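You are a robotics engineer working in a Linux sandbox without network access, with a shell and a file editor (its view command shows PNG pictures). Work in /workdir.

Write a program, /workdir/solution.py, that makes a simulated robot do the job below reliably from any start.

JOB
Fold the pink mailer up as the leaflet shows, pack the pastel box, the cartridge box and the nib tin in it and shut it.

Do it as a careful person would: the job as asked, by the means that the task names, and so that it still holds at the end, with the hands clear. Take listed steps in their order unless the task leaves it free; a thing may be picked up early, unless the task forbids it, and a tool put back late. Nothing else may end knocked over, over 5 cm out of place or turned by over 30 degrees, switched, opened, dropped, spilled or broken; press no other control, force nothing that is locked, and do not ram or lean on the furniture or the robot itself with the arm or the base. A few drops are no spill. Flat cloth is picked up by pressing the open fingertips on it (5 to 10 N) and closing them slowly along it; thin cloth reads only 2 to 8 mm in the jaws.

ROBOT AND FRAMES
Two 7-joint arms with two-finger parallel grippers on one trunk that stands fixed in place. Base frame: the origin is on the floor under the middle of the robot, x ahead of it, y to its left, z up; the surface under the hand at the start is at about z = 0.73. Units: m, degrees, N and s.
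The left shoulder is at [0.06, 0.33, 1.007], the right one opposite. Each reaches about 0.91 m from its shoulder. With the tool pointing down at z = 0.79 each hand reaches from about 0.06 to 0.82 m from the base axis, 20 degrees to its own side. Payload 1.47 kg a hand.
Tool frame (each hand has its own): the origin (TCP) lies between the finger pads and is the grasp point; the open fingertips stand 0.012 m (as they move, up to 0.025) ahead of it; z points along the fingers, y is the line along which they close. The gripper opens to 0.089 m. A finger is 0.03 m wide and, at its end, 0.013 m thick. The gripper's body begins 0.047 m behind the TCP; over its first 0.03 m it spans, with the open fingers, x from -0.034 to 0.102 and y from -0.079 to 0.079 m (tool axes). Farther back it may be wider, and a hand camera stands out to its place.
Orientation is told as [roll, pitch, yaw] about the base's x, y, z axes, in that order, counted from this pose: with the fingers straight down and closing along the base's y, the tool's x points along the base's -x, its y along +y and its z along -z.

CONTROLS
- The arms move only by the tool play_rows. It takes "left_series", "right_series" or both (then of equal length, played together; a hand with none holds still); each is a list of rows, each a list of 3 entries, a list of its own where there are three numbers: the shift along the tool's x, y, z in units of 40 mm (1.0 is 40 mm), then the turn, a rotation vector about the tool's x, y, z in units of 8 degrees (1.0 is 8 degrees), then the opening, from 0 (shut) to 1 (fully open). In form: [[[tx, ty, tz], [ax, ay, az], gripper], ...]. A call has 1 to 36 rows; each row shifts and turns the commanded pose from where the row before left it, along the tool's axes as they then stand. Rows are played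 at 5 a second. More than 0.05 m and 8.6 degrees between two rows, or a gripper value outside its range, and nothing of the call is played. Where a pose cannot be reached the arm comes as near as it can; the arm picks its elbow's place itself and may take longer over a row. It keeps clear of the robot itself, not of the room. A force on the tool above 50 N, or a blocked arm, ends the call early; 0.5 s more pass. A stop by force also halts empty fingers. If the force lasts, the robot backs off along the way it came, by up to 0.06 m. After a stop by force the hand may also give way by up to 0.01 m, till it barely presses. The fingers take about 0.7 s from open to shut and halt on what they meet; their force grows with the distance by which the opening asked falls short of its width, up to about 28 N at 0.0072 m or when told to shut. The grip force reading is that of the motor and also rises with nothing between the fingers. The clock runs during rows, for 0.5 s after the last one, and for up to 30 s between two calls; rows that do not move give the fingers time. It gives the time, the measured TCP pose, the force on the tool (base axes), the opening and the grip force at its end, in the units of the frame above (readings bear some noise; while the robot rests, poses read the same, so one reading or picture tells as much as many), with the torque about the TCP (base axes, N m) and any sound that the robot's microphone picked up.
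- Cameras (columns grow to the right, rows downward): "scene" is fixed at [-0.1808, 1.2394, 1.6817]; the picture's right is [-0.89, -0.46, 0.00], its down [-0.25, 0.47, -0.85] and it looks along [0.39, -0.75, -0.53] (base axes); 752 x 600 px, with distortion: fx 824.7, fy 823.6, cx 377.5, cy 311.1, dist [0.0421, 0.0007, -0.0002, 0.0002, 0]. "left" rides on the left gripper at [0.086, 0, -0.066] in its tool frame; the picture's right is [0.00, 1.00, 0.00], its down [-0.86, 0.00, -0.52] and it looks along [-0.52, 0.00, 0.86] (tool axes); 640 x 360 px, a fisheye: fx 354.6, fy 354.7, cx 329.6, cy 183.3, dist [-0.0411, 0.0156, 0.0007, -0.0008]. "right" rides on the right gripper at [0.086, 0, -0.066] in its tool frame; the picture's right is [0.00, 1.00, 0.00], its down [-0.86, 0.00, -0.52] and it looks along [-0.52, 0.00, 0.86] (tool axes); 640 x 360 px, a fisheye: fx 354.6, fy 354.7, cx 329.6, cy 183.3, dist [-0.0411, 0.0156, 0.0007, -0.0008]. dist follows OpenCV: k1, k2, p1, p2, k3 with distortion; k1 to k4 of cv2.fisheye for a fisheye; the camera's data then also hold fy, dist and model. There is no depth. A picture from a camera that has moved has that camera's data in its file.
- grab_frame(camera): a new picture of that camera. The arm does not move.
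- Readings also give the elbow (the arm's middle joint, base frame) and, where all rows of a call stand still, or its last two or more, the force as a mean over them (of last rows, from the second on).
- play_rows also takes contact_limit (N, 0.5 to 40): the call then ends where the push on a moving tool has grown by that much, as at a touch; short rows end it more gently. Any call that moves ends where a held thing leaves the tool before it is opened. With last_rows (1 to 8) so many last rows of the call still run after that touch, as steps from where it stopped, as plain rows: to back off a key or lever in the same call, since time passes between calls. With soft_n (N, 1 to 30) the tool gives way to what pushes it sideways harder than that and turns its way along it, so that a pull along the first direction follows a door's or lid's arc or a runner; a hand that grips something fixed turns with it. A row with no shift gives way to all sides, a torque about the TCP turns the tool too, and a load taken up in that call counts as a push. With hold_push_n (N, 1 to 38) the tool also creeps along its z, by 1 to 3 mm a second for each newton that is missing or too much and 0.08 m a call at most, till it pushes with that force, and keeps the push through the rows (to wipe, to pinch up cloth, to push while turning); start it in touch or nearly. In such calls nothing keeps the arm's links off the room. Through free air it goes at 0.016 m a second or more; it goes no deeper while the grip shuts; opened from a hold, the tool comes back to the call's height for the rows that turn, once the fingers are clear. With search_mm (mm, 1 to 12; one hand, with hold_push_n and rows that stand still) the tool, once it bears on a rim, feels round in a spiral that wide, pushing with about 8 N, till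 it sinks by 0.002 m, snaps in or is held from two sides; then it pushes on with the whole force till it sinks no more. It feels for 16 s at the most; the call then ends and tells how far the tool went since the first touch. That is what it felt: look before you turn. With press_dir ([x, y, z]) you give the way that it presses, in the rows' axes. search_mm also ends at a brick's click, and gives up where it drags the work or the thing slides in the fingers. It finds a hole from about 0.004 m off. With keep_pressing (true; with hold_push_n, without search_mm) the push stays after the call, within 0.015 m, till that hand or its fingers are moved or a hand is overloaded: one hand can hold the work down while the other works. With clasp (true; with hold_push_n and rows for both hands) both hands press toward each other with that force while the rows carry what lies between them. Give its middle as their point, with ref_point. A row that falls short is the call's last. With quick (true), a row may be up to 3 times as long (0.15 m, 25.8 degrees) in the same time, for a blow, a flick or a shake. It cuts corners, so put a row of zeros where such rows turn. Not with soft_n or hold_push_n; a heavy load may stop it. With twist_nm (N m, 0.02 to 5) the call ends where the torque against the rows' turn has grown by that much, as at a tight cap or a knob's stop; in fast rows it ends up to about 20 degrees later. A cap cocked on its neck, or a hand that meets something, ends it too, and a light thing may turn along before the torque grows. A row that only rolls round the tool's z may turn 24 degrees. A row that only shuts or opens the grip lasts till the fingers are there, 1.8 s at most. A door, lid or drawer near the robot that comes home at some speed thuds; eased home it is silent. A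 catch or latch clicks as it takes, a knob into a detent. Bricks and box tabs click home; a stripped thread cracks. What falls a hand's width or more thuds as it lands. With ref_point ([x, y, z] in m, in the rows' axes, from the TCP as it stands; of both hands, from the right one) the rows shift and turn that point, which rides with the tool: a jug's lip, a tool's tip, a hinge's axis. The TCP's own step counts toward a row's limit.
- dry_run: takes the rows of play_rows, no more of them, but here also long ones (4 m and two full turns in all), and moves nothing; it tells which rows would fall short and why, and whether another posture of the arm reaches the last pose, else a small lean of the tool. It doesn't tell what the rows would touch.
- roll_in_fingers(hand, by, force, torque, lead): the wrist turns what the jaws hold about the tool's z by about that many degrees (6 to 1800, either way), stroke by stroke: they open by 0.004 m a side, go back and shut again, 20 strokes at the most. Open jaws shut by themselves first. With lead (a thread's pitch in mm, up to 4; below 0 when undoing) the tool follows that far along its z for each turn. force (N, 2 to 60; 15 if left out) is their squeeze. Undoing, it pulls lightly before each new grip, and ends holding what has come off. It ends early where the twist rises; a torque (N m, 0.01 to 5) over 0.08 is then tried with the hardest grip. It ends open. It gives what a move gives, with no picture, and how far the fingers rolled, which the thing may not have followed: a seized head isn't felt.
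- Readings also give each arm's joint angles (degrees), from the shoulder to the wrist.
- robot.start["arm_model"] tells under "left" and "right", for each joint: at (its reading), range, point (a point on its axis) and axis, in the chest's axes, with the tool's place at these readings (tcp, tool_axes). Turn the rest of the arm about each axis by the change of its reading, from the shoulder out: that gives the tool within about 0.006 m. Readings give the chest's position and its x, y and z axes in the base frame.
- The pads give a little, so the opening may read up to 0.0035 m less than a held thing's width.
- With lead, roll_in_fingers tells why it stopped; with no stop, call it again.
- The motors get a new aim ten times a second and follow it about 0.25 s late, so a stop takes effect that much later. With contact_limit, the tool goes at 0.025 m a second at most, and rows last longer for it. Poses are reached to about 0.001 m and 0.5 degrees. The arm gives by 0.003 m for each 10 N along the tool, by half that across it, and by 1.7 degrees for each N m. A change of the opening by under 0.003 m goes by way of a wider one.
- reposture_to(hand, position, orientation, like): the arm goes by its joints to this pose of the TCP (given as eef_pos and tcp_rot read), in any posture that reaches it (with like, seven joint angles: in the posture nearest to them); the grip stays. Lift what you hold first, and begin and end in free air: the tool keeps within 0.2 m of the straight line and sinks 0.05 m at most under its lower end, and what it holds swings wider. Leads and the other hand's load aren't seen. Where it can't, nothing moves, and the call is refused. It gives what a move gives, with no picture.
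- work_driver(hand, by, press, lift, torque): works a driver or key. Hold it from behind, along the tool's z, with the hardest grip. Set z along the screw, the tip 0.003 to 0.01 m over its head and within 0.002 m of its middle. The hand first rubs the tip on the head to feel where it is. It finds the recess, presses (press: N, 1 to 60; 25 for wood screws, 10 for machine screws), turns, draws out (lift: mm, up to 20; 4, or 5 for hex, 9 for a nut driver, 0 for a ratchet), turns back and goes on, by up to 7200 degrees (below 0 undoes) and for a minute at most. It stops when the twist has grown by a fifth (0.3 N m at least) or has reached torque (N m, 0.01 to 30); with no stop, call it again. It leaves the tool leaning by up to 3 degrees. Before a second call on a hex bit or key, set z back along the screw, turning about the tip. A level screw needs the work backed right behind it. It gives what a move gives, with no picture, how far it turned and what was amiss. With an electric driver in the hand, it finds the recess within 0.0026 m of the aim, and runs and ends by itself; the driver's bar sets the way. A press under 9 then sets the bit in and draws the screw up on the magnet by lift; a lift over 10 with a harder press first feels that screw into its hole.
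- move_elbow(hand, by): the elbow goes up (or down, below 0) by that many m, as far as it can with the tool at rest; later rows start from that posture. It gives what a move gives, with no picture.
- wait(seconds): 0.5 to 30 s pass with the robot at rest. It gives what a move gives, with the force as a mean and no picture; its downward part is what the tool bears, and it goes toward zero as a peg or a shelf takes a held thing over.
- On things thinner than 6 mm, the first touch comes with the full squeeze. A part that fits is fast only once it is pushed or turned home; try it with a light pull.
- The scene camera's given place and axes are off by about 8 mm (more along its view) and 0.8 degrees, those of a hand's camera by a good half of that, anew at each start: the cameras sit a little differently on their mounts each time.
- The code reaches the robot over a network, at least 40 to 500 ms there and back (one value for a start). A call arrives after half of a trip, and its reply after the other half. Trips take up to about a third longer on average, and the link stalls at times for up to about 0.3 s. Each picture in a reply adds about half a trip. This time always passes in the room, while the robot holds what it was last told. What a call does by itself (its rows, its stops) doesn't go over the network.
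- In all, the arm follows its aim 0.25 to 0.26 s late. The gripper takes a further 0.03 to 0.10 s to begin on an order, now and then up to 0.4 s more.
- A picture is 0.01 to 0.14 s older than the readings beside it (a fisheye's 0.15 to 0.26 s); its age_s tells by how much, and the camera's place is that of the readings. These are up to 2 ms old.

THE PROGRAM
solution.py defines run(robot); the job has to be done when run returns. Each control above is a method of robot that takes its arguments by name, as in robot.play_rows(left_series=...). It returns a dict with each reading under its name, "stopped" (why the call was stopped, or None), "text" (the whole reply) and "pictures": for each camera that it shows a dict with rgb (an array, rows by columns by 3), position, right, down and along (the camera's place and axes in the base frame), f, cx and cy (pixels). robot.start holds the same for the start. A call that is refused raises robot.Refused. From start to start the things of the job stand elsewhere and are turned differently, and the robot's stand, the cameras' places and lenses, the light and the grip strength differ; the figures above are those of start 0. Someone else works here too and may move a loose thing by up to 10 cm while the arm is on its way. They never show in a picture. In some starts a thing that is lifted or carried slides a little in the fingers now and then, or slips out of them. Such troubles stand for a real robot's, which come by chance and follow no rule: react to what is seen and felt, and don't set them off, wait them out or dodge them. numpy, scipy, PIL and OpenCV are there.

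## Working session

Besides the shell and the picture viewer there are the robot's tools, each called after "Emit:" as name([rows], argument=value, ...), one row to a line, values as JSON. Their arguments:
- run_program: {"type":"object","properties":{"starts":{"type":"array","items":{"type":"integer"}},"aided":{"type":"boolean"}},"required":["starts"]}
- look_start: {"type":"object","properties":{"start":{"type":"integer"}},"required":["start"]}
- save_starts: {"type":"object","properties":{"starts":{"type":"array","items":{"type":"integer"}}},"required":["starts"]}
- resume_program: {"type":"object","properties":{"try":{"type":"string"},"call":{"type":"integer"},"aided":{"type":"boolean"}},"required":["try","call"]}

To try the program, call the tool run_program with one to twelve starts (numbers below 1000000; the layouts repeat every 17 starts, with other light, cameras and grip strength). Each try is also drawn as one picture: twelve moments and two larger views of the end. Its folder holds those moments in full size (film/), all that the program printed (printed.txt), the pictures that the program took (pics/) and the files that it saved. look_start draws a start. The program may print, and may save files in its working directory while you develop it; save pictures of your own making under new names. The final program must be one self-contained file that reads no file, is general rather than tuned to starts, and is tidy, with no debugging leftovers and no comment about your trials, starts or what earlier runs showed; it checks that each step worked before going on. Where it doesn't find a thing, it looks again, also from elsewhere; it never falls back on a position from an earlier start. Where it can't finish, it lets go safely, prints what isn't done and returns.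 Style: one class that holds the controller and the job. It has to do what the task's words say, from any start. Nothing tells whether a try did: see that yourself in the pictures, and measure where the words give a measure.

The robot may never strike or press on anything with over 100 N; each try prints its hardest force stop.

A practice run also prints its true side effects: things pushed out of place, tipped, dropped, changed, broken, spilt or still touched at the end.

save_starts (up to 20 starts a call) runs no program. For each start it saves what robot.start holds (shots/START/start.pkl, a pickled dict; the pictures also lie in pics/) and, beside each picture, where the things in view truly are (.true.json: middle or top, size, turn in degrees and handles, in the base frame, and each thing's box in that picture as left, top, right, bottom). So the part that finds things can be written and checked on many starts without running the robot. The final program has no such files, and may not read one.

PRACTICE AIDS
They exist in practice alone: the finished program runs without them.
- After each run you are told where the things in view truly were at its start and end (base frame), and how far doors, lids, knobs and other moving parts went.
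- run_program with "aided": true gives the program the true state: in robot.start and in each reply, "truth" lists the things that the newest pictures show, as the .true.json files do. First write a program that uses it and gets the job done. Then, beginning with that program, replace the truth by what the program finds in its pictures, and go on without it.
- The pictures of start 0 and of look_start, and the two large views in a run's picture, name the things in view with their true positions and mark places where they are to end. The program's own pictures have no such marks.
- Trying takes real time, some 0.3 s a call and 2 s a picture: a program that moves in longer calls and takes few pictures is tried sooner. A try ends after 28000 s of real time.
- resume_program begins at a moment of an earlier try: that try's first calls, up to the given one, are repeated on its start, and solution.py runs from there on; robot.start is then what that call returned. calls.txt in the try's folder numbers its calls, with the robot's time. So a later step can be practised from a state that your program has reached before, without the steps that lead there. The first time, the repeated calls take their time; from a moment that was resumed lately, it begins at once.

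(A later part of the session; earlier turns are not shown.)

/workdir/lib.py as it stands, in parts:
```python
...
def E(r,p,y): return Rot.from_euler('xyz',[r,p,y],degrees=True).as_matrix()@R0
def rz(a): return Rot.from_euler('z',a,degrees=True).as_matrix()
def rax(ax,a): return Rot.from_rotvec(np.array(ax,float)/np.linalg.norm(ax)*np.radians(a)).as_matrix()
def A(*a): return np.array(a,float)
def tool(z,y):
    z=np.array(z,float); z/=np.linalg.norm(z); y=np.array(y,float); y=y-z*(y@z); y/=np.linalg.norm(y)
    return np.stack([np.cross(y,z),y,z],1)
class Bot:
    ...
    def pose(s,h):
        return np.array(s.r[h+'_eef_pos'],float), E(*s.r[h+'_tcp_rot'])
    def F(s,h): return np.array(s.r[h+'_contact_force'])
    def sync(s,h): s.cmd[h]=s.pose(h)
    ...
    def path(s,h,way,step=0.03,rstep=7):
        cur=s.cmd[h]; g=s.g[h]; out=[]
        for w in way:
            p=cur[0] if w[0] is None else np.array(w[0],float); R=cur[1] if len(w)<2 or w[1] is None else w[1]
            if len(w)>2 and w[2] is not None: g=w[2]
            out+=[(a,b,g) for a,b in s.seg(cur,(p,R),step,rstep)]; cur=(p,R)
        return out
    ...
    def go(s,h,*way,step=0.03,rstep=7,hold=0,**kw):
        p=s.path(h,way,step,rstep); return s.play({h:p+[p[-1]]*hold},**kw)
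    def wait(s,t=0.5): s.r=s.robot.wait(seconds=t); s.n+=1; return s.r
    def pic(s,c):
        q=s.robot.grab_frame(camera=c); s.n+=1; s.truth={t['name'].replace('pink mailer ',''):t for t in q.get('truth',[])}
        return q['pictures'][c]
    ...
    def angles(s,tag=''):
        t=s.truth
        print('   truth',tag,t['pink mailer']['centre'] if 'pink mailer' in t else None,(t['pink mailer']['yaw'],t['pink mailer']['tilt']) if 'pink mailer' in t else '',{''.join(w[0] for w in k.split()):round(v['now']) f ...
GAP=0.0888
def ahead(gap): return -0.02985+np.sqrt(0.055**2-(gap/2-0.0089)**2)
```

Emit:
run_program(starts=[0], aided=true)

```text
start 0: the program crashed; ended at 10 s after 3 calls; force stops 1, the hardest at 50 N; side effects: post box is still touched; picture: runs/014_start0/film.png
truly, at the start (base frame, m): pink mailer middle [0.336, -0.126, 0.731], turned -103.0 degrees; pastel box middle [0.499, 0.161, 0.739], turned -111.0 degrees; pink mailer inside top [0.34, -0.126, 0.733], turned -103.0 degrees; cartridge box middle [0.599, 0.105, 0.738], turned -114.0 degrees; nib tin middle [0.302, 0.188, 0.738], turned -58.0 degrees; pink mailer tuck flap middle [0.553, -0.175, 0.731], turned to -0.0 degrees (shut 90.0, open 0.0); pink mailer lid middle [0.484, -0.159, 0.731], turned to -0.0 degrees (shut 90.0, open 0.0); pink mailer right lid wing middle [0.463, -0.254, 0.731], turned to 0.0 degrees (shut 90.0, open 0.0); pink mailer left lid wing middle [0.506, -0.065, 0.731], turned to 0.0 degrees (shut 90.0, open 0.0); pink mailer back wall middle [0.411, -0.143, 0.731], turned to -0.0 degrees (shut 90.0, open 0.0); mailer leaflet middle [0.752, -0.064, 0.863], turned -92.0 degrees; pink mailer right back ear middle [0.386, -0.246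, 0.731], turned to 0.0 degrees (shut 90.0, open 0.0); pink mailer left back ear middle [0.433, -0.039, 0.731], turned to 0.0 degrees (shut 90.0, open 0.0); teal art marker cap middle [0.42, 0.289, 0.74], turned 82.0 degrees; yellow art marker cap middle [0.328, 0.286, 0.74], turned 102.0 degrees; pink mailer right outer wall middle [0.31, -0.239, 0.731], turned to -0.0 degrees (shut 90.0, open 0.0)
truly, at the end (base frame, m): pink mailer middle [0.337, -0.126, 0.731], turned -103.0 degrees; pastel box middle [0.499, 0.161, 0.739], turned -111.0 degrees; pink mailer inside top [0.341, -0.126, 0.733], turned -103.0 degrees; cartridge box middle [0.599, 0.105, 0.738], turned -114.0 degrees; nib tin middle [0.302, 0.188, 0.738], turned -58.0 degrees; pink mailer back wall middle [0.412, -0.143, 0.732], turned to 0.0 degrees (shut 90.0, open 0.0); pink mailer front wall middle [0.263, -0.108, 0.732], turned to 0.3 degrees (shut 90.0, open 0.0); pink mailer left outer wall middle [0.363, -0.012, 0.732], turned to 0.4 degrees (shut 90.0, open 0.0); pink mailer right outer wall middle [0.311, -0.239, 0.732], turned to 0.0 degrees (shut 90.0, open 0.0); pink mailer left back ear middle [0.434, -0.039, 0.732], turned to 0.0 degrees (shut 90.0, open 0.0); pink mailer right back ear middle [0.386, -0.246, 0.732], turned to 0.0 degrees (shut 90.0, open 0.0); pink mailer left front ear middle [0.287, -0.005, 0.732], turned to 0.0 degrees (shut 90.0, open 0.0); pink mailer right front ear middle [0.24, -0.212, 0.732], turned to 0.0 degrees (shut 90.0, open 0.0); pink mailer lid middle [0.484, -0.159, 0.732], turned to -0.0 degrees (shut 90.0, open 0.0); pink mailer left wall top middle [0.37, 0.018, 0.732], turned to -0.0 degrees (shut 90.0, open 0.0); pink mailer right wall top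 middle [0.304, -0.269, 0.732], turned to -0.0 degrees (shut 90.0, open 0.0)
truly, parts that move: pink mailer tuck flap turns from 90 (shut) to 0 (open) degrees: -0 at the start, -0 to -0 on the way, -0 at the end; pink mailer lid turns from 90 (shut) to 0 (open) degrees: -0 at the start, -0 to -0 on the way, -0 at the end; pink mailer right lid wing turns from 90 (shut) to 0 (open) degrees: 0 at the start, 0 to 0 on the way, 0 at the end; pink mailer left lid wing turns from 90 (shut) to 0 (open) degrees: 0 at the start, 0 to 0 on the way, 0 at the end; pink mailer back wall turns from 90 (shut) to 0 (open) degrees: -0 at the start, -0 to -0 on the way, 0 at the end; pink mailer right back ear turns from 90 (shut) to 0 (open) degrees: 0 at the start, 0 to 0 on the way, 0 at the end; pink mailer left back ear turns from 90 (shut) to 0 (open) degrees: 0 at the start, 0 to 0 on the way, 0 at the end; pink mailer right outer wall turns from 90 (shut) to 0 (open) degrees: -0 at the start, -0 to -0 on the way, 0 at the end
down A [-1.2 41.4  2.2] B [ -0.9 -30.6   2.7] gap 0.072 6.3 F [ 4.8 -1.3 16.9] M [-0.11 -0.1   0.1 ]
  STOP stopped in row 3 (right hand): the force on the tool passed its limit at 50 N (the reading
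Traceback (most recent call last):
  File "solution.py", line 21, in run
    b.go(h,(p+A(0.05,0,0),rz(13)@Rr,g),step=0.004,rstep=2,hold=2); sh('drag')
                                                                   ~~^^^^^^^^
  File "solution.py", line 16, in sh
    print(t,'A',np.round(M(c+R[:,1]*g/2),1),'B',np.round(M(c-R[:,1]*g/2),1),'gap',g,b.r[h+'_finger_force'],'F',np.round(RM.T@A(*b.r[h+'_mean force']),1),'M',np.round(RM.T@b.r[h+'_moment'],2))
                                                                                                                                ~~~^^^^^^^^^^^^^^^^^
KeyError: 'right_mean force'
```

```bash
cd /workdir; cat $(ls -d runs/* | tail -1)/log.txt
```

```text
1 r t=5.5 cmd=[ 340.9 -126.6  760.6] err=[0.3 0.4 0.1] rerr=[-0.1  0.1  0.2] F=[ 0.1 -0.6  0.1] gap=0.0699 q=[-79, -9, 118, 154, 19, 24, -55] 
2 r t=8.3 cmd=[ 340.9 -126.6  747.6] err=[0.7 0.9 2.9] rerr=[0.1 0.4 0.2] F=[-2.6 -5.4 17.2] gap=0.072 q=[-84, -12, 124, 153, 27, 23, -61] 
3 r t=9.6 cmd=[ 390.9 -126.6  747.6] err=[-47.1   1.4   3.9] rerr=[  0.3   0.5 -12.3] F=[0.2 0.2 3.8] gap=0.0699 q=[-84, -12, 125, 153, 27, 23, -62] ['stops so far: 1, the hardest at 50 N', 'stopped in row 3 (right hand): the force on the tool passed its limit at 50 N (the readings are from after the stop); the commanded pose is now the measured one']
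```

```bash
cd /workdir; cat > solution.py <<'E'
import sys; sys.path.insert(0,'/workdir')
from lib import *
O=A(0.336,-0.1255,0.73); RM=rz(-103)
def run(robot):
    b=Bot(robot); h='right'
    def sh(t):
        p,R=b.pose(h); print(t,p,b.r[h+'_tcp_rot'],'gap',b.r[h+'_finger_gap'],'F',b.F(h),'M',b.r[h+'_moment'])
    def look():
        b.pic(h); print([ (k,b.truth[k]['centre']) for k in ('front wall','lid','back wall') if k in b.truth]); b.angles()
    R=E(0,0,-13)
    b.go(h,(O+A(0,0,0.15),R,1),(O+A(0,0,0.018),R,1),step=0.02,hold=2)
    b.go(h,(None,),hold=6,hold_push_n=4); sh('down'); b.sync(h)
    b.go(h,(b.cmd[h][0]+A(0.012,0,0),),step=0.002,hold_push_n=4); sh('x12'); b.sync(h)
    b.go(h,(b.cmd[h][0]+A(0.03,0,0),),step=0.003,hold_push_n=4); sh('x30'); b.sync(h)
    look()
    b.go(h,(b.cmd[h][0],E(0,0,0)),rstep=2,hold_push_n=4); sh('turn'); b.sync(h)
    look()
    b.go(h,(b.cmd[h][0]+A(0,0.03,0),),step=0.003,hold_push_n=4); sh('y30'); b.sync(h)
    look()
    b.go(h,(b.cmd[h][0]+A(0,0,0.1),),step=0.02); look()
E
```

```text
(no output)
```

Emit:
run_program(starts=[0], aided=true)

```text
start 0: the program ran to its end; ended at 21 s after 11 calls; force stops 0; side effects: none; picture: runs/015_start0/film.png
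truly, at the start (base frame, m): pink mailer middle [0.336, -0.126, 0.731], turned -103.0 degrees; pastel box middle [0.499, 0.161, 0.739], turned -111.0 degrees; pink mailer inside top [0.34, -0.126, 0.733], turned -103.0 degrees; cartridge box middle [0.599, 0.105, 0.738], turned -114.0 degrees; nib tin middle [0.302, 0.188, 0.738], turned -58.0 degrees; pink mailer tuck flap middle [0.553, -0.175, 0.731], turned to -0.0 degrees (shut 90.0, open 0.0); pink mailer lid middle [0.484, -0.159, 0.731], turned to -0.0 degrees (shut 90.0, open 0.0); pink mailer right lid wing middle [0.463, -0.254, 0.731], turned to 0.0 degrees (shut 90.0, open 0.0); pink mailer left lid wing middle [0.506, -0.065, 0.731], turned to 0.0 degrees (shut 90.0, open 0.0); pink mailer back wall middle [0.411, -0.143, 0.731], turned to -0.0 degrees (shut 90.0, open 0.0); mailer leaflet middle [0.752, -0.064, 0.863], turned -92.0 degrees; pink mailer right back ear middle [0.386, -0.246, 0.731], turned to 0.0 degrees (shut 90.0, open 0.0); pink mailer left back ear middle [0.433, -0.039, 0.731], turned to 0.0 degrees (shut 90.0, open 0.0); teal art marker cap middle [0.42, 0.289, 0.74], turned 82.0 degrees; yellow art marker cap middle [0.328, 0.286, 0.74], turned 102.0 degrees; pink mailer right outer wall middle [0.31, -0.239, 0.731], turned to -0.0 degrees (shut 90.0, open 0.0)
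truly, at the end (base frame, m): pink mailer middle [0.355, -0.114, 0.732], turned -104.0 degrees; pastel box middle [0.499, 0.161, 0.739], turned -111.0 degrees; pink mailer inside top [0.358, -0.115, 0.733], turned -104.0 degrees; cartridge box middle [0.599, 0.105, 0.738], turned -114.0 degrees; nib tin middle [0.302, 0.188, 0.738], turned -58.0 degrees; pink mailer back wall middle [0.429, -0.132, 0.732], turned to 0.0 degrees (shut 90.0, open 0.0); pink mailer left outer wall middle [0.382, -0.001, 0.732], turned to 0.0 degrees (shut 90.0, open 0.0); pink mailer front wall middle [0.281, -0.096, 0.732], turned to 0.1 degrees (shut 90.0, open 0.0); pink mailer left back ear middle [0.453, -0.028, 0.732], turned to 0.0 degrees (shut 90.0, open 0.0); pink mailer left front ear middle [0.307, 0.007, 0.732], turned to 0.0 degrees (shut 90.0, open 0.0); pink mailer left wall top middle [0.39, 0.029, 0.732], turned to -0.0 degrees (shut 90.0, open 0.0); pink mailer lid middle [0.502, -0.15, 0.732], turned to -0.0 degrees (shut 90.0, open 0.0); pink mailer right outer wall middle [0.327, -0.226, 0.732], turned to 0.1 degrees (shut 90.0, open 0.0); pink mailer right back ear middle [0.402, -0.235, 0.732], turned to 0.0 degrees (shut 90.0, open 0.0); pink mailer left lid wing middle [0.525, -0.056, 0.732], turned to 0.0 degrees (shut 90.0, open 0.0); pink mailer left inner wall middle [0.397, 0.058, 0.732], turned to -0.0 degrees (shut 90.0, open 0.0)
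truly, parts that move: pink mailer tuck flap turns from 90 (shut) to 0 (open) degrees: -0 at the start, -0 to -0 on the way, -0 at the end; pink mailer lid turns from 90 (shut) to 0 (open) degrees: -0 at the start, -0 to -0 on the way, -0 at the end; pink mailer right lid wing turns from 90 (shut) to 0 (open) degrees: 0 at the start, 0 to 0 on the way, 0 at the end; pink mailer left lid wing turns from 90 (shut) to 0 (open) degrees: 0 at the start, 0 to 0 on the way, 0 at the end; pink mailer back wall turns from 90 (shut) to 0 (open) degrees: -0 at the start, -0 to -0 on the way, 0 at the end; pink mailer right back ear turns from 90 (shut) to 0 (open) degrees: 0 at the start, 0 to 0 on the way, 0 at the end; pink mailer left back ear turns from 90 (shut) to 0 (open) degrees: 0 at the start, 0 to 0 on the way, 0 at the end; pink mailer right outer wall turns from 90 (shut) to 0 (open) degrees: -0 at the start, -0 to 0.2 on the way, 0.1 at the end
down [ 0.3365 -0.1266  0.7451] [0.0, 0.0, -12.8] gap 0.089 F [-1.4 -1.   3. ] M [-0.04, 0.04, 0.02]
x12 [ 0.3487 -0.1267  0.7452] [0.0, 0.0, -12.9] gap 0.089 F [-1.4 -0.3  3. ] M [0.02, 0.03, 0.0]
x30 [ 0.3793 -0.127   0.7452] [0.0, 0.0, -12.9] gap 0.089 F [-0.1  0.   4.6] M [0.0, 0.0, 0.02]
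[('front wall', [0.28, -0.107, 0.732]), ('lid', [0.501, -0.16, 0.732]), ('back wall', [0.428, -0.143, 0.732])]
   truth  [0.354, -0.125, 0.731] (-104.0, 0) {}
turn [ 0.3796 -0.1267  0.7452] [0.0, -0.1, -0.3] gap 0.089 F [-1.9 -0.6  5.2] M [-0.05, -0.01, -0.13]
[('front wall', [0.28, -0.107, 0.732]), ('lid', [0.501, -0.16, 0.732]), ('back wall', [0.428, -0.143, 0.731])]
   truth  [0.354, -0.125, 0.731] (-103.0, 0) {}
y30 [ 0.3788 -0.097   0.7451] [-0.1, 0.0, -0.2] gap 0.0892 F [ 0.1 -1.5  3.2] M [-0.02, -0.01, 0.0]
[('front wall', [0.281, -0.096, 0.732]), ('lid', [0.502, -0.15, 0.732]), ('back wall', [0.429, -0.132, 0.732])]
   truth  [0.355, -0.114, 0.731] (-104.0, 0) {}
[('front wall', [0.281, -0.096, 0.732]), ('lid', [0.502, -0.15, 0.732]), ('back wall', [0.429, -0.132, 0.732])]
   truth  [0.355, -0.114, 0.732] (-104.0, 0) {}
```

```bash
cd /workdir; cat > solution.py <<'E'
import sys; sys.path.insert(0,'/workdir')
from lib import *
O=A(0.3553,-0.114,0.73); RM=rz(-103.7)
def W(x,y,z): return O+RM@A(x,y,z)/1000
def D(*v): return RM@A(*v)
def M(p): return RM.T@(p-O)*1000
def run(robot):
    b=Bot(robot); h='right'
    R=tool([0,0,-1],D(0,1,0)); X=-30
    def at(y,z,phi,gap):
        Rr=rax(D(-1,0,0),phi)@R; gap/=1000
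        return (W(X,y,z)-Rr[:,1]*gap/2-Rr[:,2]*ahead(gap),Rr,gap/GAP)
    def sh(t):
        p,R=b.pose(h); g=b.r[h+'_finger_gap']; c=p+R[:,2]*ahead(g)
        print(t,'A',np.round(M(c+R[:,1]*g/2),1),'B',np.round(M(c-R[:,1]*g/2),1),'gap',g,b.r[h+'_finger_force'],'F',np.round(RM.T@A(*b.r[h+'_mean force']),1),'M',np.round(RM.T@b.r[h+'_moment'],2))
    b.go(h,at(-36,80,0,74),at(-36,12,-1.5,74),step=0.02,hold=2); sh('over')
    b.go(h,at(-36,-1,-1.5,74),step=0.003,hold=2); sh('down')
    b.go(h,*[at(-36,-1,-1.5,g) for g in (72,70,68,66,64)],step=0.003,hold=3); sh('close')
    def lift(phi): 
        z=-2+6.8*np.sin(np.radians(max(phi,0)))
        return at(-36,z,phi,64-max(phi,0)/40*3)
    for a in (10,20,30,40):
        b.go(h,*[lift(p) for p in range(a-8,a+1,2)],hold=2); sh(a)
        b.pic(h); b.angles()
    b.go(h,at(-36,2.4,40,80),step=0.003,hold=3); sh('open')
    b.pic(h); b.angles()
    b.go(h,at(-36,60,20,80),step=0.01,hold=3); b.wait(10)
    b.pic(h); b.angles()
E
```

```text
(no output)
```

Emit:
resume_program(try="015_start0", call=10, aided=true)

```text
start 0: the program ran to its end; ended at 58 s after 16 calls; force stops 0; side effects: none; picture: runs/016_start0/film.png
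truly, at the start (base frame, m): pink mailer middle [0.336, -0.126, 0.731], turned -103.0 degrees; pastel box middle [0.499, 0.161, 0.739], turned -111.0 degrees; pink mailer inside top [0.34, -0.126, 0.733], turned -103.0 degrees; cartridge box middle [0.599, 0.105, 0.738], turned -114.0 degrees; nib tin middle [0.302, 0.188, 0.738], turned -58.0 degrees; pink mailer tuck flap middle [0.553, -0.175, 0.731], turned to -0.0 degrees (shut 90.0, open 0.0); pink mailer lid middle [0.484, -0.159, 0.731], turned to -0.0 degrees (shut 90.0, open 0.0); pink mailer right lid wing middle [0.463, -0.254, 0.731], turned to 0.0 degrees (shut 90.0, open 0.0); pink mailer left lid wing middle [0.506, -0.065, 0.731], turned to 0.0 degrees (shut 90.0, open 0.0); pink mailer back wall middle [0.411, -0.143, 0.731], turned to -0.0 degrees (shut 90.0, open 0.0); mailer leaflet middle [0.752, -0.064, 0.863], turned -92.0 degrees; pink mailer right back ear middle [0.386, -0.246, 0.731], turned to 0.0 degrees (shut 90.0, open 0.0); pink mailer left back ear middle [0.433, -0.039, 0.731], turned to 0.0 degrees (shut 90.0, open 0.0); teal art marker cap middle [0.42, 0.289, 0.74], turned 82.0 degrees; yellow art marker cap middle [0.328, 0.286, 0.74], turned 102.0 degrees; pink mailer right outer wall middle [0.31, -0.239, 0.731], turned to -0.0 degrees (shut 90.0, open 0.0)
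truly, at the end (base frame, m): pink mailer middle [0.357, -0.115, 0.732], turned -104.0 degrees; pastel box middle [0.499, 0.161, 0.739], turned -111.0 degrees; pink mailer inside top [0.361, -0.116, 0.733], turned -104.0 degrees; cartridge box middle [0.599, 0.105, 0.738], turned -114.0 degrees; nib tin middle [0.302, 0.188, 0.738], turned -58.0 degrees; pink mailer front wall middle [0.283, -0.097, 0.732], turned to 0.1 degrees (shut 90.0, open 0.0); pink mailer left front ear middle [0.309, 0.005, 0.732], turned to 0.0 degrees (shut 90.0, open 0.0); pink mailer left outer wall middle [0.384, -0.003, 0.732], turned to 0.0 degrees (shut 90.0, open 0.0); pink mailer left wall top middle [0.391, 0.027, 0.732], turned to -0.0 degrees (shut 90.0, open 0.0); pink mailer right front ear middle [0.259, -0.201, 0.732], turned to 0.0 degrees (shut 90.0, open 0.0); pink mailer back wall middle [0.431, -0.133, 0.732], turned to -0.0 degrees (shut 90.0, open 0.0); pink mailer left inner wall middle [0.398, 0.057, 0.732], turned to -0.0 degrees (shut 90.0, open 0.0); pink mailer left back ear middle [0.455, -0.03, 0.732], turned to 0.0 degrees (shut 90.0, open 0.0); pink mailer right outer wall middle [0.33, -0.228, 0.732], turned to 0.0 degrees (shut 90.0, open 0.0); pink mailer right wall top middle [0.322, -0.258, 0.732], turned to -0.0 degrees (shut 90.0, open 0.0); pink mailer right back ear middle [0.405, -0.236, 0.732], turned to 0.0 degrees (shut 90.0, open 0.0)
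truly, parts that move: pink mailer tuck flap turns from 90 (shut) to 0 (open) degrees: -0 at the start, -0 to -0 on the way, -0 at the end; pink mailer lid turns from 90 (shut) to 0 (open) degrees: -0 at the start, -0 to -0 on the way, 0 at the end; pink mailer right lid wing turns from 90 (shut) to 0 (open) degrees: 0 at the start, 0 to 0 on the way, 0 at the end; pink mailer left lid wing turns from 90 (shut) to 0 (open) degrees: 0 at the start, 0 to 0 on the way, 0 at the end; pink mailer back wall turns from 90 (shut) to 0 (open) degrees: -0 at the start, -0 to -0 on the way, -0 at the end; pink mailer right back ear turns from 90 (shut) to 0 (open) degrees: 0 at the start, 0 to 0 on the way, 0 at the end; pink mailer left back ear turns from 90 (shut) to 0 (open) degrees: 0 at the start, 0 to 0 on the way, 0 at the end; pink mailer right outer wall turns from 90 (shut) to 0 (open) degrees: -0 at the start, -0 to 0.1 on the way, 0 at the end
over A [-28.9 -35.   15.3] B [ -29.  -108.9   13.8] gap 0.0739 0.1 F [-0.3 -0.  -0.6] M [-0.    0.01 -0.03]
down A [-28.3 -34.7   2.8] B [ -28.4 -108.5    1.3] gap 0.0739 0.1 F [-0.4 -0.   0.3] M [-0.01  0.02 -0.02]
close A [-29.  -35.1   3.7] B [-28.9 -99.5   2.4] gap 0.0644 1.9 F [ 0.5 -1.8  4.3] M [-0.18 -0.    0.  ]
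10 A [-29.2 -33.4   4.1] B [-29.2 -96.1  15. ] gap 0.0636 0.0 F [ 0.4 -0.6  2.2] M [0.08 0.02 0.02]
   truth  [0.359, -0.116, 0.731] (-104.0, 0) {}
20 A [-30.1 -33.1   5.2] B [-30.2 -92.6  26.4] gap 0.0632 0.7 F [0.8 1.1 4.2] M [0.17 0.01 0.01]
   truth  [0.359, -0.116, 0.731] (-104.0, 0) {}
30 A [-30.  -32.4   5.7] B [-30.1 -86.4  36.8] gap 0.0623 0.5 F [-0.2  1.3  4. ] M [ 0.16 -0.01 -0.01]
   truth  [0.358, -0.116, 0.731] (-104.0, 0) {}
40 A [-29.2 -33.    7.2] B [-29.2 -80.8  47.3] gap 0.0623 0.2 F [-0.3  0.5  2.9] M [ 0.09 -0.03  0.  ]
   truth  [0.357, -0.116, 0.731] (-104.0, 0) {}
open A [-29.4 -32.3   6.3] B [-29.4 -94.5  57.9] gap 0.0808 1.0 F [0.4 1.2 2.5] M [ 0.14 -0.02  0.  ]
   truth  [0.357, -0.115, 0.731] (-104.0, 0) {}
   truth  [0.357, -0.115, 0.732] (-104.0, 0) {}
```

```bash
cd /workdir; python3 - <<'E'
s=open('solution.py').read()
s=s.replace("""hold=2); sh('over')""","""hold=2)
    b.go(h,at(-36,8,-2,74),step=0.002,hold=1); b.sync(h); sh('over')""").replace('-1.5,74','-2,74').replace('-1.5,g','-2,g').replace('at(-36,-1,','at(-36,-1.5,')
open('solution.py','w').write(s)
E
```

```text
(no output)
```

Emit:
resume_program(try="015_start0", call=10, aided=true)

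```text
start 0: the program crashed; ended at 27 s after 2 calls; force stops 0; side effects: none; picture: runs/017_start0/film.png
truly, at the start (base frame, m): pink mailer middle [0.336, -0.126, 0.731], turned -103.0 degrees; pastel box middle [0.499, 0.161, 0.739], turned -111.0 degrees; pink mailer inside top [0.34, -0.126, 0.733], turned -103.0 degrees; cartridge box middle [0.599, 0.105, 0.738], turned -114.0 degrees; nib tin middle [0.302, 0.188, 0.738], turned -58.0 degrees; pink mailer tuck flap middle [0.553, -0.175, 0.731], turned to -0.0 degrees (shut 90.0, open 0.0); pink mailer lid middle [0.484, -0.159, 0.731], turned to -0.0 degrees (shut 90.0, open 0.0); pink mailer right lid wing middle [0.463, -0.254, 0.731], turned to 0.0 degrees (shut 90.0, open 0.0); pink mailer left lid wing middle [0.506, -0.065, 0.731], turned to 0.0 degrees (shut 90.0, open 0.0); pink mailer back wall middle [0.411, -0.143, 0.731], turned to -0.0 degrees (shut 90.0, open 0.0); mailer leaflet middle [0.752, -0.064, 0.863], turned -92.0 degrees; pink mailer right back ear middle [0.386, -0.246, 0.731], turned to 0.0 degrees (shut 90.0, open 0.0); pink mailer left back ear middle [0.433, -0.039, 0.731], turned to 0.0 degrees (shut 90.0, open 0.0); teal art marker cap middle [0.42, 0.289, 0.74], turned 82.0 degrees; yellow art marker cap middle [0.328, 0.286, 0.74], turned 102.0 degrees; pink mailer right outer wall middle [0.31, -0.239, 0.731], turned to -0.0 degrees (shut 90.0, open 0.0)
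truly, at the end (base frame, m): pink mailer middle [0.353, -0.115, 0.732], turned -104.0 degrees; pastel box middle [0.499, 0.161, 0.739], turned -111.0 degrees; cartridge box middle [0.599, 0.105, 0.738], turned -114.0 degrees; nib tin middle [0.302, 0.188, 0.738], turned -58.0 degrees; pink mailer front wall middle [0.279, -0.097, 0.732], turned to 0.1 degrees (shut 90.0, open 0.0); pink mailer left front ear middle [0.305, 0.006, 0.732], turned to 0.0 degrees (shut 90.0, open 0.0); pink mailer left outer wall middle [0.38, -0.002, 0.732], turned to 0.1 degrees (shut 90.0, open 0.0); pink mailer left wall top middle [0.387, 0.028, 0.732], turned to -0.0 degrees (shut 90.0, open 0.0); pink mailer right front ear middle [0.255, -0.201, 0.732], turned to 0.0 degrees (shut 90.0, open 0.0); pink mailer back wall middle [0.428, -0.133, 0.731], turned to 0.0 degrees (shut 90.0, open 0.0); pink mailer left inner wall middle [0.395, 0.057, 0.732], turned to -0.0 degrees (shut 90.0, open 0.0); pink mailer right outer wall middle [0.326, -0.228, 0.732], turned to 0.1 degrees (shut 90.0, open 0.0); pink mailer left back ear middle [0.451, -0.03, 0.732], turned to 0.0 degrees (shut 90.0, open 0.0); pink mailer right wall top middle [0.319, -0.258, 0.732], turned to -0.0 degrees (shut 90.0, open 0.0); pink mailer right back ear middle [0.401, -0.236, 0.732], turned to 0.0 degrees (shut 90.0, open 0.0); pink mailer right inner wall middle [0.312, -0.287, 0.732], turned to -0.0 degrees (shut 90.0, open 0.0)
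truly, parts that move: pink mailer tuck flap turns from 90 (shut) to 0 (open) degrees: -0 at the start, -0 to -0 on the way, -0 at the end; pink mailer lid turns from 90 (shut) to 0 (open) degrees: -0 at the start, -0 to -0 on the way, 0 at the end; pink mailer right lid wing turns from 90 (shut) to 0 (open) degrees: 0 at the start, 0 to 0 on the way, 0 at the end; pink mailer left lid wing turns from 90 (shut) to 0 (open) degrees: 0 at the start, 0 to 0 on the way, 0 at the end; pink mailer back wall turns from 90 (shut) to 0 (open) degrees: -0 at the start, -0 to -0 on the way, 0 at the end; pink mailer right back ear turns from 90 (shut) to 0 (open) degrees: 0 at the start, 0 to 0 on the way, 0 at the end; pink mailer left back ear turns from 90 (shut) to 0 (open) degrees: 0 at the start, 0 to 0 on the way, 0 at the end; pink mailer right outer wall turns from 90 (shut) to 0 (open) degrees: -0 at the start, -0 to 0.1 on the way, 0.1 at the end
Traceback (most recent call last):
  File "solution.py", line 17, in run
    b.go(h,at(-36,8,-2,74),step=0.002,hold=1); b.sync(h); sh('over')
                                                          ~~^^^^^^^^
  File "solution.py", line 15, in sh
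    print(t,'A',np.round(M(c+R[:,1]*g/2),1),'B',np.round(M(c-R[:,1]*g/2),1),'gap',g,b.r[h+'_finger_force'],'F',np.round(RM.T@A(*b.r[h+'_mean force']),1),'M',np.round(RM.T@b.r[h+'_moment'],2))
                                                                                                                                ~~~^^^^^^^^^^^^^^^^^
KeyError: 'right_mean force'
```

```bash
cd /workdir; cat runs/017_start0/log.txt; python3 - <<'E'
s=open('lib.py').read()
s=s.replace("def F(s,h): return np.array(s.r[h+'_contact_force'])","def F(s,h): return np.array(s.r.get(h+'_mean force',s.r[h+'_contact_force']))")
open('lib.py','w').write(s)
s=open('solution.py').read()
s=s.replace("A(*b.r[h+'_mean force'])","b.F(h)").replace("    b.go(h,at(-36,80","    b.pic(h); b.angles()\n    b.go(h,at(-36,80")
open('solution.py','w').write(s)
E
```

```text
1 r t=25.1 cmd=[290.9 -67.4 758.1] err=[ 0.9 -0.6  4.1] rerr=[-0.   0.2 -0.2] F=[-0.3 -0.3  0.1] gap=0.0739 q=[-68, -8, 120, 154, 13, 22, -36] 
2 r t=26.5 cmd=[290.9 -67.4 754.1] err=[ 1.8 -1.5  3.8] rerr=[-0.   0.2 -0.2] F=[ 0.   0.  -0.9] gap=0.0739 q=[-70, -9, 122, 154, 16, 21, -38] 
```

Emit:
resume_program(try="015_start0", call=10, aided=true)

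```text
start 0: the program ran to its end; ended at 59 s after 18 calls; force stops 1, the hardest at 50 N; side effects: none; picture: runs/018_start0/film.png
truly, at the start (base frame, m): pink mailer middle [0.336, -0.126, 0.731], turned -103.0 degrees; pastel box middle [0.499, 0.161, 0.739], turned -111.0 degrees; pink mailer inside top [0.34, -0.126, 0.733], turned -103.0 degrees; cartridge box middle [0.599, 0.105, 0.738], turned -114.0 degrees; nib tin middle [0.302, 0.188, 0.738], turned -58.0 degrees; pink mailer tuck flap middle [0.553, -0.175, 0.731], turned to -0.0 degrees (shut 90.0, open 0.0); pink mailer lid middle [0.484, -0.159, 0.731], turned to -0.0 degrees (shut 90.0, open 0.0); pink mailer right lid wing middle [0.463, -0.254, 0.731], turned to 0.0 degrees (shut 90.0, open 0.0); pink mailer left lid wing middle [0.506, -0.065, 0.731], turned to 0.0 degrees (shut 90.0, open 0.0); pink mailer back wall middle [0.411, -0.143, 0.731], turned to -0.0 degrees (shut 90.0, open 0.0); mailer leaflet middle [0.752, -0.064, 0.863], turned -92.0 degrees; pink mailer right back ear middle [0.386, -0.246, 0.731], turned to 0.0 degrees (shut 90.0, open 0.0); pink mailer left back ear middle [0.433, -0.039, 0.731], turned to 0.0 degrees (shut 90.0, open 0.0); teal art marker cap middle [0.42, 0.289, 0.74], turned 82.0 degrees; yellow art marker cap middle [0.328, 0.286, 0.74], turned 102.0 degrees; pink mailer right outer wall middle [0.31, -0.239, 0.731], turned to -0.0 degrees (shut 90.0, open 0.0)
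truly, at the end (base frame, m): pink mailer middle [0.354, -0.114, 0.731], turned -104.0 degrees; pastel box middle [0.499, 0.161, 0.739], turned -111.0 degrees; pink mailer inside top [0.358, -0.115, 0.733], turned -104.0 degrees; cartridge box middle [0.599, 0.105, 0.738], turned -114.0 degrees; nib tin middle [0.302, 0.188, 0.738], turned -58.0 degrees; pink mailer front wall middle [0.28, -0.096, 0.732], turned to 0.6 degrees (shut 90.0, open 0.0); pink mailer left front ear middle [0.307, 0.007, 0.732], turned to 0.0 degrees (shut 90.0, open 0.0); pink mailer left outer wall middle [0.382, -0.002, 0.732], turned to 0.2 degrees (shut 90.0, open 0.0); pink mailer left wall top middle [0.389, 0.028, 0.732], turned to -0.0 degrees (shut 90.0, open 0.0); pink mailer right front ear middle [0.256, -0.199, 0.732], turned to 0.0 degrees (shut 90.0, open 0.0); pink mailer back wall middle [0.428, -0.133, 0.732], turned to 0.0 degrees (shut 90.0, open 0.0); pink mailer left inner wall middle [0.396, 0.057, 0.732], turned to -0.0 degrees (shut 90.0, open 0.0); pink mailer right outer wall middle [0.326, -0.227, 0.732], turned to 0.0 degrees (shut 90.0, open 0.0); pink mailer left back ear middle [0.452, -0.029, 0.732], turned to 0.1 degrees (shut 90.0, open 0.0); pink mailer right wall top middle [0.319, -0.257, 0.732], turned to -0.0 degrees (shut 90.0, open 0.0); pink mailer right back ear middle [0.401, -0.235, 0.732], turned to 0.0 degrees (shut 90.0, open 0.0)
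truly, parts that move: pink mailer tuck flap turns from 90 (shut) to 0 (open) degrees: -0 at the start, -0 to -0 on the way, -0 at the end; pink mailer lid turns from 90 (shut) to 0 (open) degrees: -0 at the start, -0 to -0 on the way, 0 at the end; pink mailer right lid wing turns from 90 (shut) to 0 (open) degrees: 0 at the start, 0 to 0 on the way, 0 at the end; pink mailer left lid wing turns from 90 (shut) to 0 (open) degrees: 0 at the start, 0 to 0 on the way, 0 at the end; pink mailer back wall turns from 90 (shut) to 0 (open) degrees: -0 at the start, -0 to -0 on the way, 0 at the end; pink mailer right back ear turns from 90 (shut) to 0 (open) degrees: 0 at the start, 0 to 0 on the way, 0 at the end; pink mailer left back ear turns from 90 (shut) to 0 (open) degrees: 0 at the start, 0 to 0.1 on the way, 0.1 at the end; pink mailer right outer wall turns from 90 (shut) to 0 (open) degrees: -0 at the start, -0 to 0.4 on the way, 0 at the end
   truth  [0.353, -0.115, 0.732] (-104.0, 0) {}
over A [-28.8 -33.9  12.3] B [ -28.9 -107.9    9.9] gap 0.0741 0.0 F [-0.7  0.   0.1] M [-0.02  0.01 -0.02]
down A [-29.5 -33.3   2.4] B [ -29.8 -110.1    0.1] gap 0.0768 7.1 F [ 6.4 -0.3 17.8] M [-0.13 -0.09  0.05]
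close A [-31.7 -35.7   2.4] B [ -31.9 -102.5    0.2] gap 0.0668 10.5 F [ 2.6 -7.2 17.9] M [ 0.   -0.05 -0.13]
  STOP stopped in row 3 (right hand): the force on the tool passed its limit at 50 N (the reading
10 A [-31.9 -29.4   4.1] B [ -32.6 -102.5    4.9] gap 0.0731 0.0 F [ 0.4 -0.  -0.8] M [-0.06 -0.05  0.01]
   truth  [0.36, -0.115, 0.732] (-104.0, 0) {'fw': 1, 'low': 0}
20 A [-31.6 -35.    2.7] B [-31.3 -95.   24.2] gap 0.0637 2.0 F [-0.1  3.   6.4] M [ 0.25 -0.01  0.03]
   truth  [0.356, -0.114, 0.731] (-104.0, 0) {'fw': 1}
30 A [-31.  -35.3   1.6] B [-30.4 -89.8  33.1] gap 0.0629 0.0 F [-0.8  0.2  2.5] M [0.01 0.   0.03]
   truth  [0.355, -0.114, 0.732] (-104.0, 0) {'fw': 1}
40 A [-30.5 -36.1   3.2] B [-30.5 -83.3  42.9] gap 0.0616 0.0 F [ 0.8 -0.2  2.5] M [ 0.07 -0.02 -0.03]
   truth  [0.355, -0.115, 0.731] (-104.0, 0) {'fw': 1}
open A [-30.5 -35.2   3. ] B [-30.1 -97.3  55.2] gap 0.0811 0.9 F [0.2 0.5 2.5] M [ 0.07 -0.03  0.  ]
   truth  [0.354, -0.114, 0.731] (-104.0, 0) {'fw': 1}
   truth  [0.354, -0.114, 0.731] (-104.0, 0) {'fw': 1}
```

```bash
cd /workdir; cat > solution.py <<'E'
import sys; sys.path.insert(0,'/workdir')
from lib import *
O=A(0.353,-0.115,0.73); RM=rz(-103.7)
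def W(x,y,z): return O+RM@A(x,y,z)/1000
def D(*v): return RM@A(*v)
def M(p): return RM.T@(p-O)*1000
def run(robot):
    b=Bot(robot)
    def tcp(tip,R,gap=0): return tip-R[:,2]*ahead(gap)
    def sh(t):
        p,R=b.pose('left'); print(t,'tip',np.round(M(p+R[:,2]*0.0244),1),'F',np.round(RM.T@b.F('left'),2),'hold',np.round(RM.T@b.F('right'),1))
    def look(): b.pic('left'); b.angles()
    Rr=rax(D(0,1,0),25)@tool([0,0,-1],D(0,1,0))
    Rl=tool([0,0,-1],D(-1,0,0))
    b.go('right',(tcp(W(70,10,100),Rr,0.05),Rr,0.05/GAP),(tcp(W(70,10,18),Rr,0.05),Rr),step=0.02,hold=2)
    b.go('right',(None,),hold=10,hold_push_n=14,keep_pressing=True,press_dir=list(b.cmd['right'][1].T@A(0,0,-1)))
    X=-60
    b.go('left',(tcp(W(X,-125,100),Rl),Rl,0),(tcp(W(X,-125,15),Rl),Rl,0),step=0.02,hold=1)
    b.go('left',(tcp(W(X,-125,6),Rl),Rl,0),step=0.002,hold=1); b.sync('left')
    b.go('left',(tcp(W(X,-125,-0.5),Rl),Rl,0),(tcp(W(X,-120,-0.5),Rl),Rl,0),step=0.002,hold=2); sh('low')
    pd=list(Rl.T@D(0,1,0))
    b.go('left',(None,),hold=5,hold_push_n=3,press_dir=pd); sh('push')
    b.sync('left'); y=M(b.cmd['left'][0])[1]
    def arc(a): 
        r=55; a=np.radians(a)
        return (tcp(W(X,y+55-r*np.cos(a),r*np.sin(a)),Rl),Rl,0)
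    b.go('left',*[arc(a) for a in range(2,21,2)],hold=2,hold_push_n=3,press_dir=pd); sh('20'); b.sync('left')
    look()
    b.go('left',*[arc(a) for a in range(22,47,3)],hold=2); sh('46')
    look()
    b.go('left',(tcp(W(X,-140,40),Rl),),step=0.005,hold=2); sh('off')
    look()
E
```

```text
(no output)
```

Emit:
resume_program(try="015_start0", call=10, aided=true)

```text
start 0: the program ran to its end; ended at 52 s after 12 calls; force stops 0; side effects: post box is still touched; picture: runs/019_start0/film.png
truly, at the start (base frame, m): pink mailer middle [0.336, -0.126, 0.731], turned -103.0 degrees; pastel box middle [0.499, 0.161, 0.739], turned -111.0 degrees; pink mailer inside top [0.34, -0.126, 0.733], turned -103.0 degrees; cartridge box middle [0.599, 0.105, 0.738], turned -114.0 degrees; nib tin middle [0.302, 0.188, 0.738], turned -58.0 degrees; pink mailer tuck flap middle [0.553, -0.175, 0.731], turned to -0.0 degrees (shut 90.0, open 0.0); pink mailer lid middle [0.484, -0.159, 0.731], turned to -0.0 degrees (shut 90.0, open 0.0); pink mailer right lid wing middle [0.463, -0.254, 0.731], turned to 0.0 degrees (shut 90.0, open 0.0); pink mailer left lid wing middle [0.506, -0.065, 0.731], turned to 0.0 degrees (shut 90.0, open 0.0); pink mailer back wall middle [0.411, -0.143, 0.731], turned to -0.0 degrees (shut 90.0, open 0.0); mailer leaflet middle [0.752, -0.064, 0.863], turned -92.0 degrees; pink mailer right back ear middle [0.386, -0.246, 0.731], turned to 0.0 degrees (shut 90.0, open 0.0); pink mailer left back ear middle [0.433, -0.039, 0.731], turned to 0.0 degrees (shut 90.0, open 0.0); teal art marker cap middle [0.42, 0.289, 0.74], turned 82.0 degrees; yellow art marker cap middle [0.328, 0.286, 0.74], turned 102.0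 degrees; pink mailer right outer wall middle [0.31, -0.239, 0.731], turned to -0.0 degrees (shut 90.0, open 0.0)
truly, at the end (base frame, m): pink mailer middle [0.355, -0.115, 0.731], turned -104.0 degrees; pastel box middle [0.499, 0.161, 0.739], turned -111.0 degrees; pink mailer inside top [0.359, -0.116, 0.733], turned -104.0 degrees; cartridge box middle [0.599, 0.105, 0.738], turned -114.0 degrees; nib tin middle [0.302, 0.188, 0.738], turned -58.0 degrees; pink mailer right outer wall middle [0.326, -0.227, 0.732], turned to 0.7 degrees (shut 90.0, open 0.0); pink mailer right wall top middle [0.318, -0.257, 0.732], turned to 0.0 degrees (shut 90.0, open 0.0); pink mailer right back ear middle [0.401, -0.236, 0.732], turned to 1.0 degrees (shut 90.0, open 0.0); pink mailer right front ear middle [0.256, -0.199, 0.732], turned to 1.0 degrees (shut 90.0, open 0.0); pink mailer right inner wall middle [0.311, -0.286, 0.733], turned to 0.0 degrees (shut 90.0, open 0.0); pink mailer left front ear middle [0.308, 0.007, 0.732], turned to -0.0 degrees (shut 90.0, open 0.0); pink mailer back wall middle [0.429, -0.134, 0.731], turned to 0.0 degrees (shut 90.0, open 0.0); pink mailer front wall middle [0.281, -0.096, 0.732], turned to 0.8 degrees (shut 90.0, open 0.0); pink mailer right lid wing middle [0.478, -0.246, 0.732], turned to 1.2 degrees (shut 90.0, open 0.0); pink mailer lid middle [0.502, -0.152, 0.732], turned to 0.0 degrees (shut 90.0, open 0.0); pink mailer left outer wall middle [0.384, -0.002, 0.732], turned to 0.2 degrees (shut 90.0, open 0.0)
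truly, parts that move: pink mailer tuck flap turns from 90 (shut) to 0 (open) degrees: -0 at the start, -0 to -0 on the way, -0 at the end; pink mailer lid turns from 90 (shut) to 0 (open) degrees: -0 at the start, -0 to -0 on the way, 0 at the end; pink mailer right lid wing turns from 90 (shut) to 0 (open) degrees: 0 at the start, 0 to 1.3 on the way, 1.2 at the end; pink mailer left lid wing turns from 90 (shut) to 0 (open) degrees: 0 at the start, 0 to 0 on the way, 0 at the end; pink mailer back wall turns from 90 (shut) to 0 (open) degrees: -0 at the start, -0 to -0 on the way, 0 at the end; pink mailer right back ear turns from 90 (shut) to 0 (open) degrees: 0 at the start, 0 to 1 on the way, 1 at the end; pink mailer left back ear turns from 90 (shut) to 0 (open) degrees: 0 at the start, 0 to 0 on the way, 0 at the end; pink mailer right outer wall turns from 90 (shut) to 0 (open) degrees: -0 at the start, -0 to 0.7 on the way, 0.7 at the end
low tip [ -59.7 -120.    -0.1] F [-0.42 -1.58  2.7 ] hold [ 1.8 -0.3 12.9]
push tip [ -59.7 -118.7    0. ] F [ 0.01 -1.78  3.12] hold [ 1.4 -0.5 13.1]
20 tip [ -60.8 -114.2   17.8] F [-0.05 -0.8  -0.29] hold [ 0.7 -0.6 13.6]
   truth  [0.355, -0.115, 0.731] (-104.0, 0) {'fw': 1, 'rbe': 1, 'rfe': 1, 'rlw': 1, 'row': 1}
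46 tip [ -58.8 -102.3   39. ] F [-0.    0.01 -0.09] hold [ 0.3 -0.5 13.2]
   truth  [0.355, -0.115, 0.731] (-104.0, 0) {'fw': 1, 'rbe': 1, 'rfe': 1, 'rlw': 1, 'row': 1}
off tip [ -59.5 -140.8   40.6] F [-0.2   0.04 -0.41] hold [ 0.  -0.6 13.2]
   truth  [0.355, -0.115, 0.731] (-104.0, 0) {'fw': 1, 'rbe': 1, 'rfe': 1, 'rlw': 1, 'row': 1}
```

```bash
cd /workdir; cat > solution.py <<'E'
import sys; sys.path.insert(0,'/workdir')
from lib import *
O=A(0.354,-0.115,0.73); RM=rz(-103.7)
def W(x,y,z): return O+RM@A(x,y,z)/1000
def D(*v): return RM@A(*v)
def M(p): return RM.T@(p-O)*1000
def run(robot):
    b=Bot(robot)
    def tcp(tip,R,gap=0): return tip-R[:,2]*ahead(gap)
    def sh(t):
        p,R=b.pose('left'); print(t,'tip',np.round(M(p+R[:,2]*0.0244),1),'F',np.round(RM.T@b.F('left'),2),'hold',np.round(RM.T@b.F('right'),1))
    def look(): b.pic('left'); b.angles()
    Rr=rax(D(-1,0,0),35)@tool([0,0,-1],D(1,0,0))
    Rl=tool([0,0,-1],D(-1,0,0))
    X=-22
    b.go('left',(tcp(W(-150,-125,150),Rl),Rl,0))
    b.go('right',(tcp(W(X,5,150),Rr),E(0,0,-90),0),(tcp(W(X,5,100),Rr),Rr,0),(tcp(W(X,5,22),Rr),Rr,0),step=0.02,hold=2)
    b.go('right',(None,),hold=10,hold_push_n=16,keep_pressing=True,press_dir=list(b.cmd['right'][1].T@A(0,0,-1)))
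    b.go('left',(tcp(W(X,-125,15),Rl),Rl,0),step=0.02,hold=1)
    b.go('left',(tcp(W(X,-125,6),Rl),Rl,0),step=0.002,hold=1); b.sync('left')
    b.go('left',(tcp(W(X,-125,-0.5),Rl),Rl,0),(tcp(W(X,-120,-0.5),Rl),Rl,0),step=0.002,hold=2); sh('low')
    pd=list(Rl.T@D(0,1,0))
    b.go('left',(None,),hold=5,hold_push_n=8,press_dir=pd); sh('push')
    b.sync('left'); y=M(b.cmd['left'][0])[1]
    def arc(a,dz=0): 
        r=55; a=np.radians(a)
        return (tcp(W(X,y+55-r*np.cos(a),r*np.sin(a)-dz),Rl),Rl,0)
    b.go('left',*[arc(a) for a in range(2,11,2)],hold=2,hold_push_n=7,press_dir=pd); sh('10'); b.sync('left')
    look()
    b.go('left',*[arc(a) for a in range(12,21,2)],hold=2,hold_push_n=5,press_dir=pd); sh('20'); b.sync('left')
    look()
    b.go('left',*[arc(a) for a in range(22,47,3)],hold=2); sh('46')
    look()
    for top in (70,90):
        b.go('left',*[arc(a,4) for a in range(46,top+1,4)],hold=3); sh(top); look()
        b.go('left',*[arc(a,4) for a in range(top,19,-5)],hold=3); sh('back'); look()
        b.go('left',*[arc(a,4) for a in range(20,46,5)])
E
```

```text
(no output)
```

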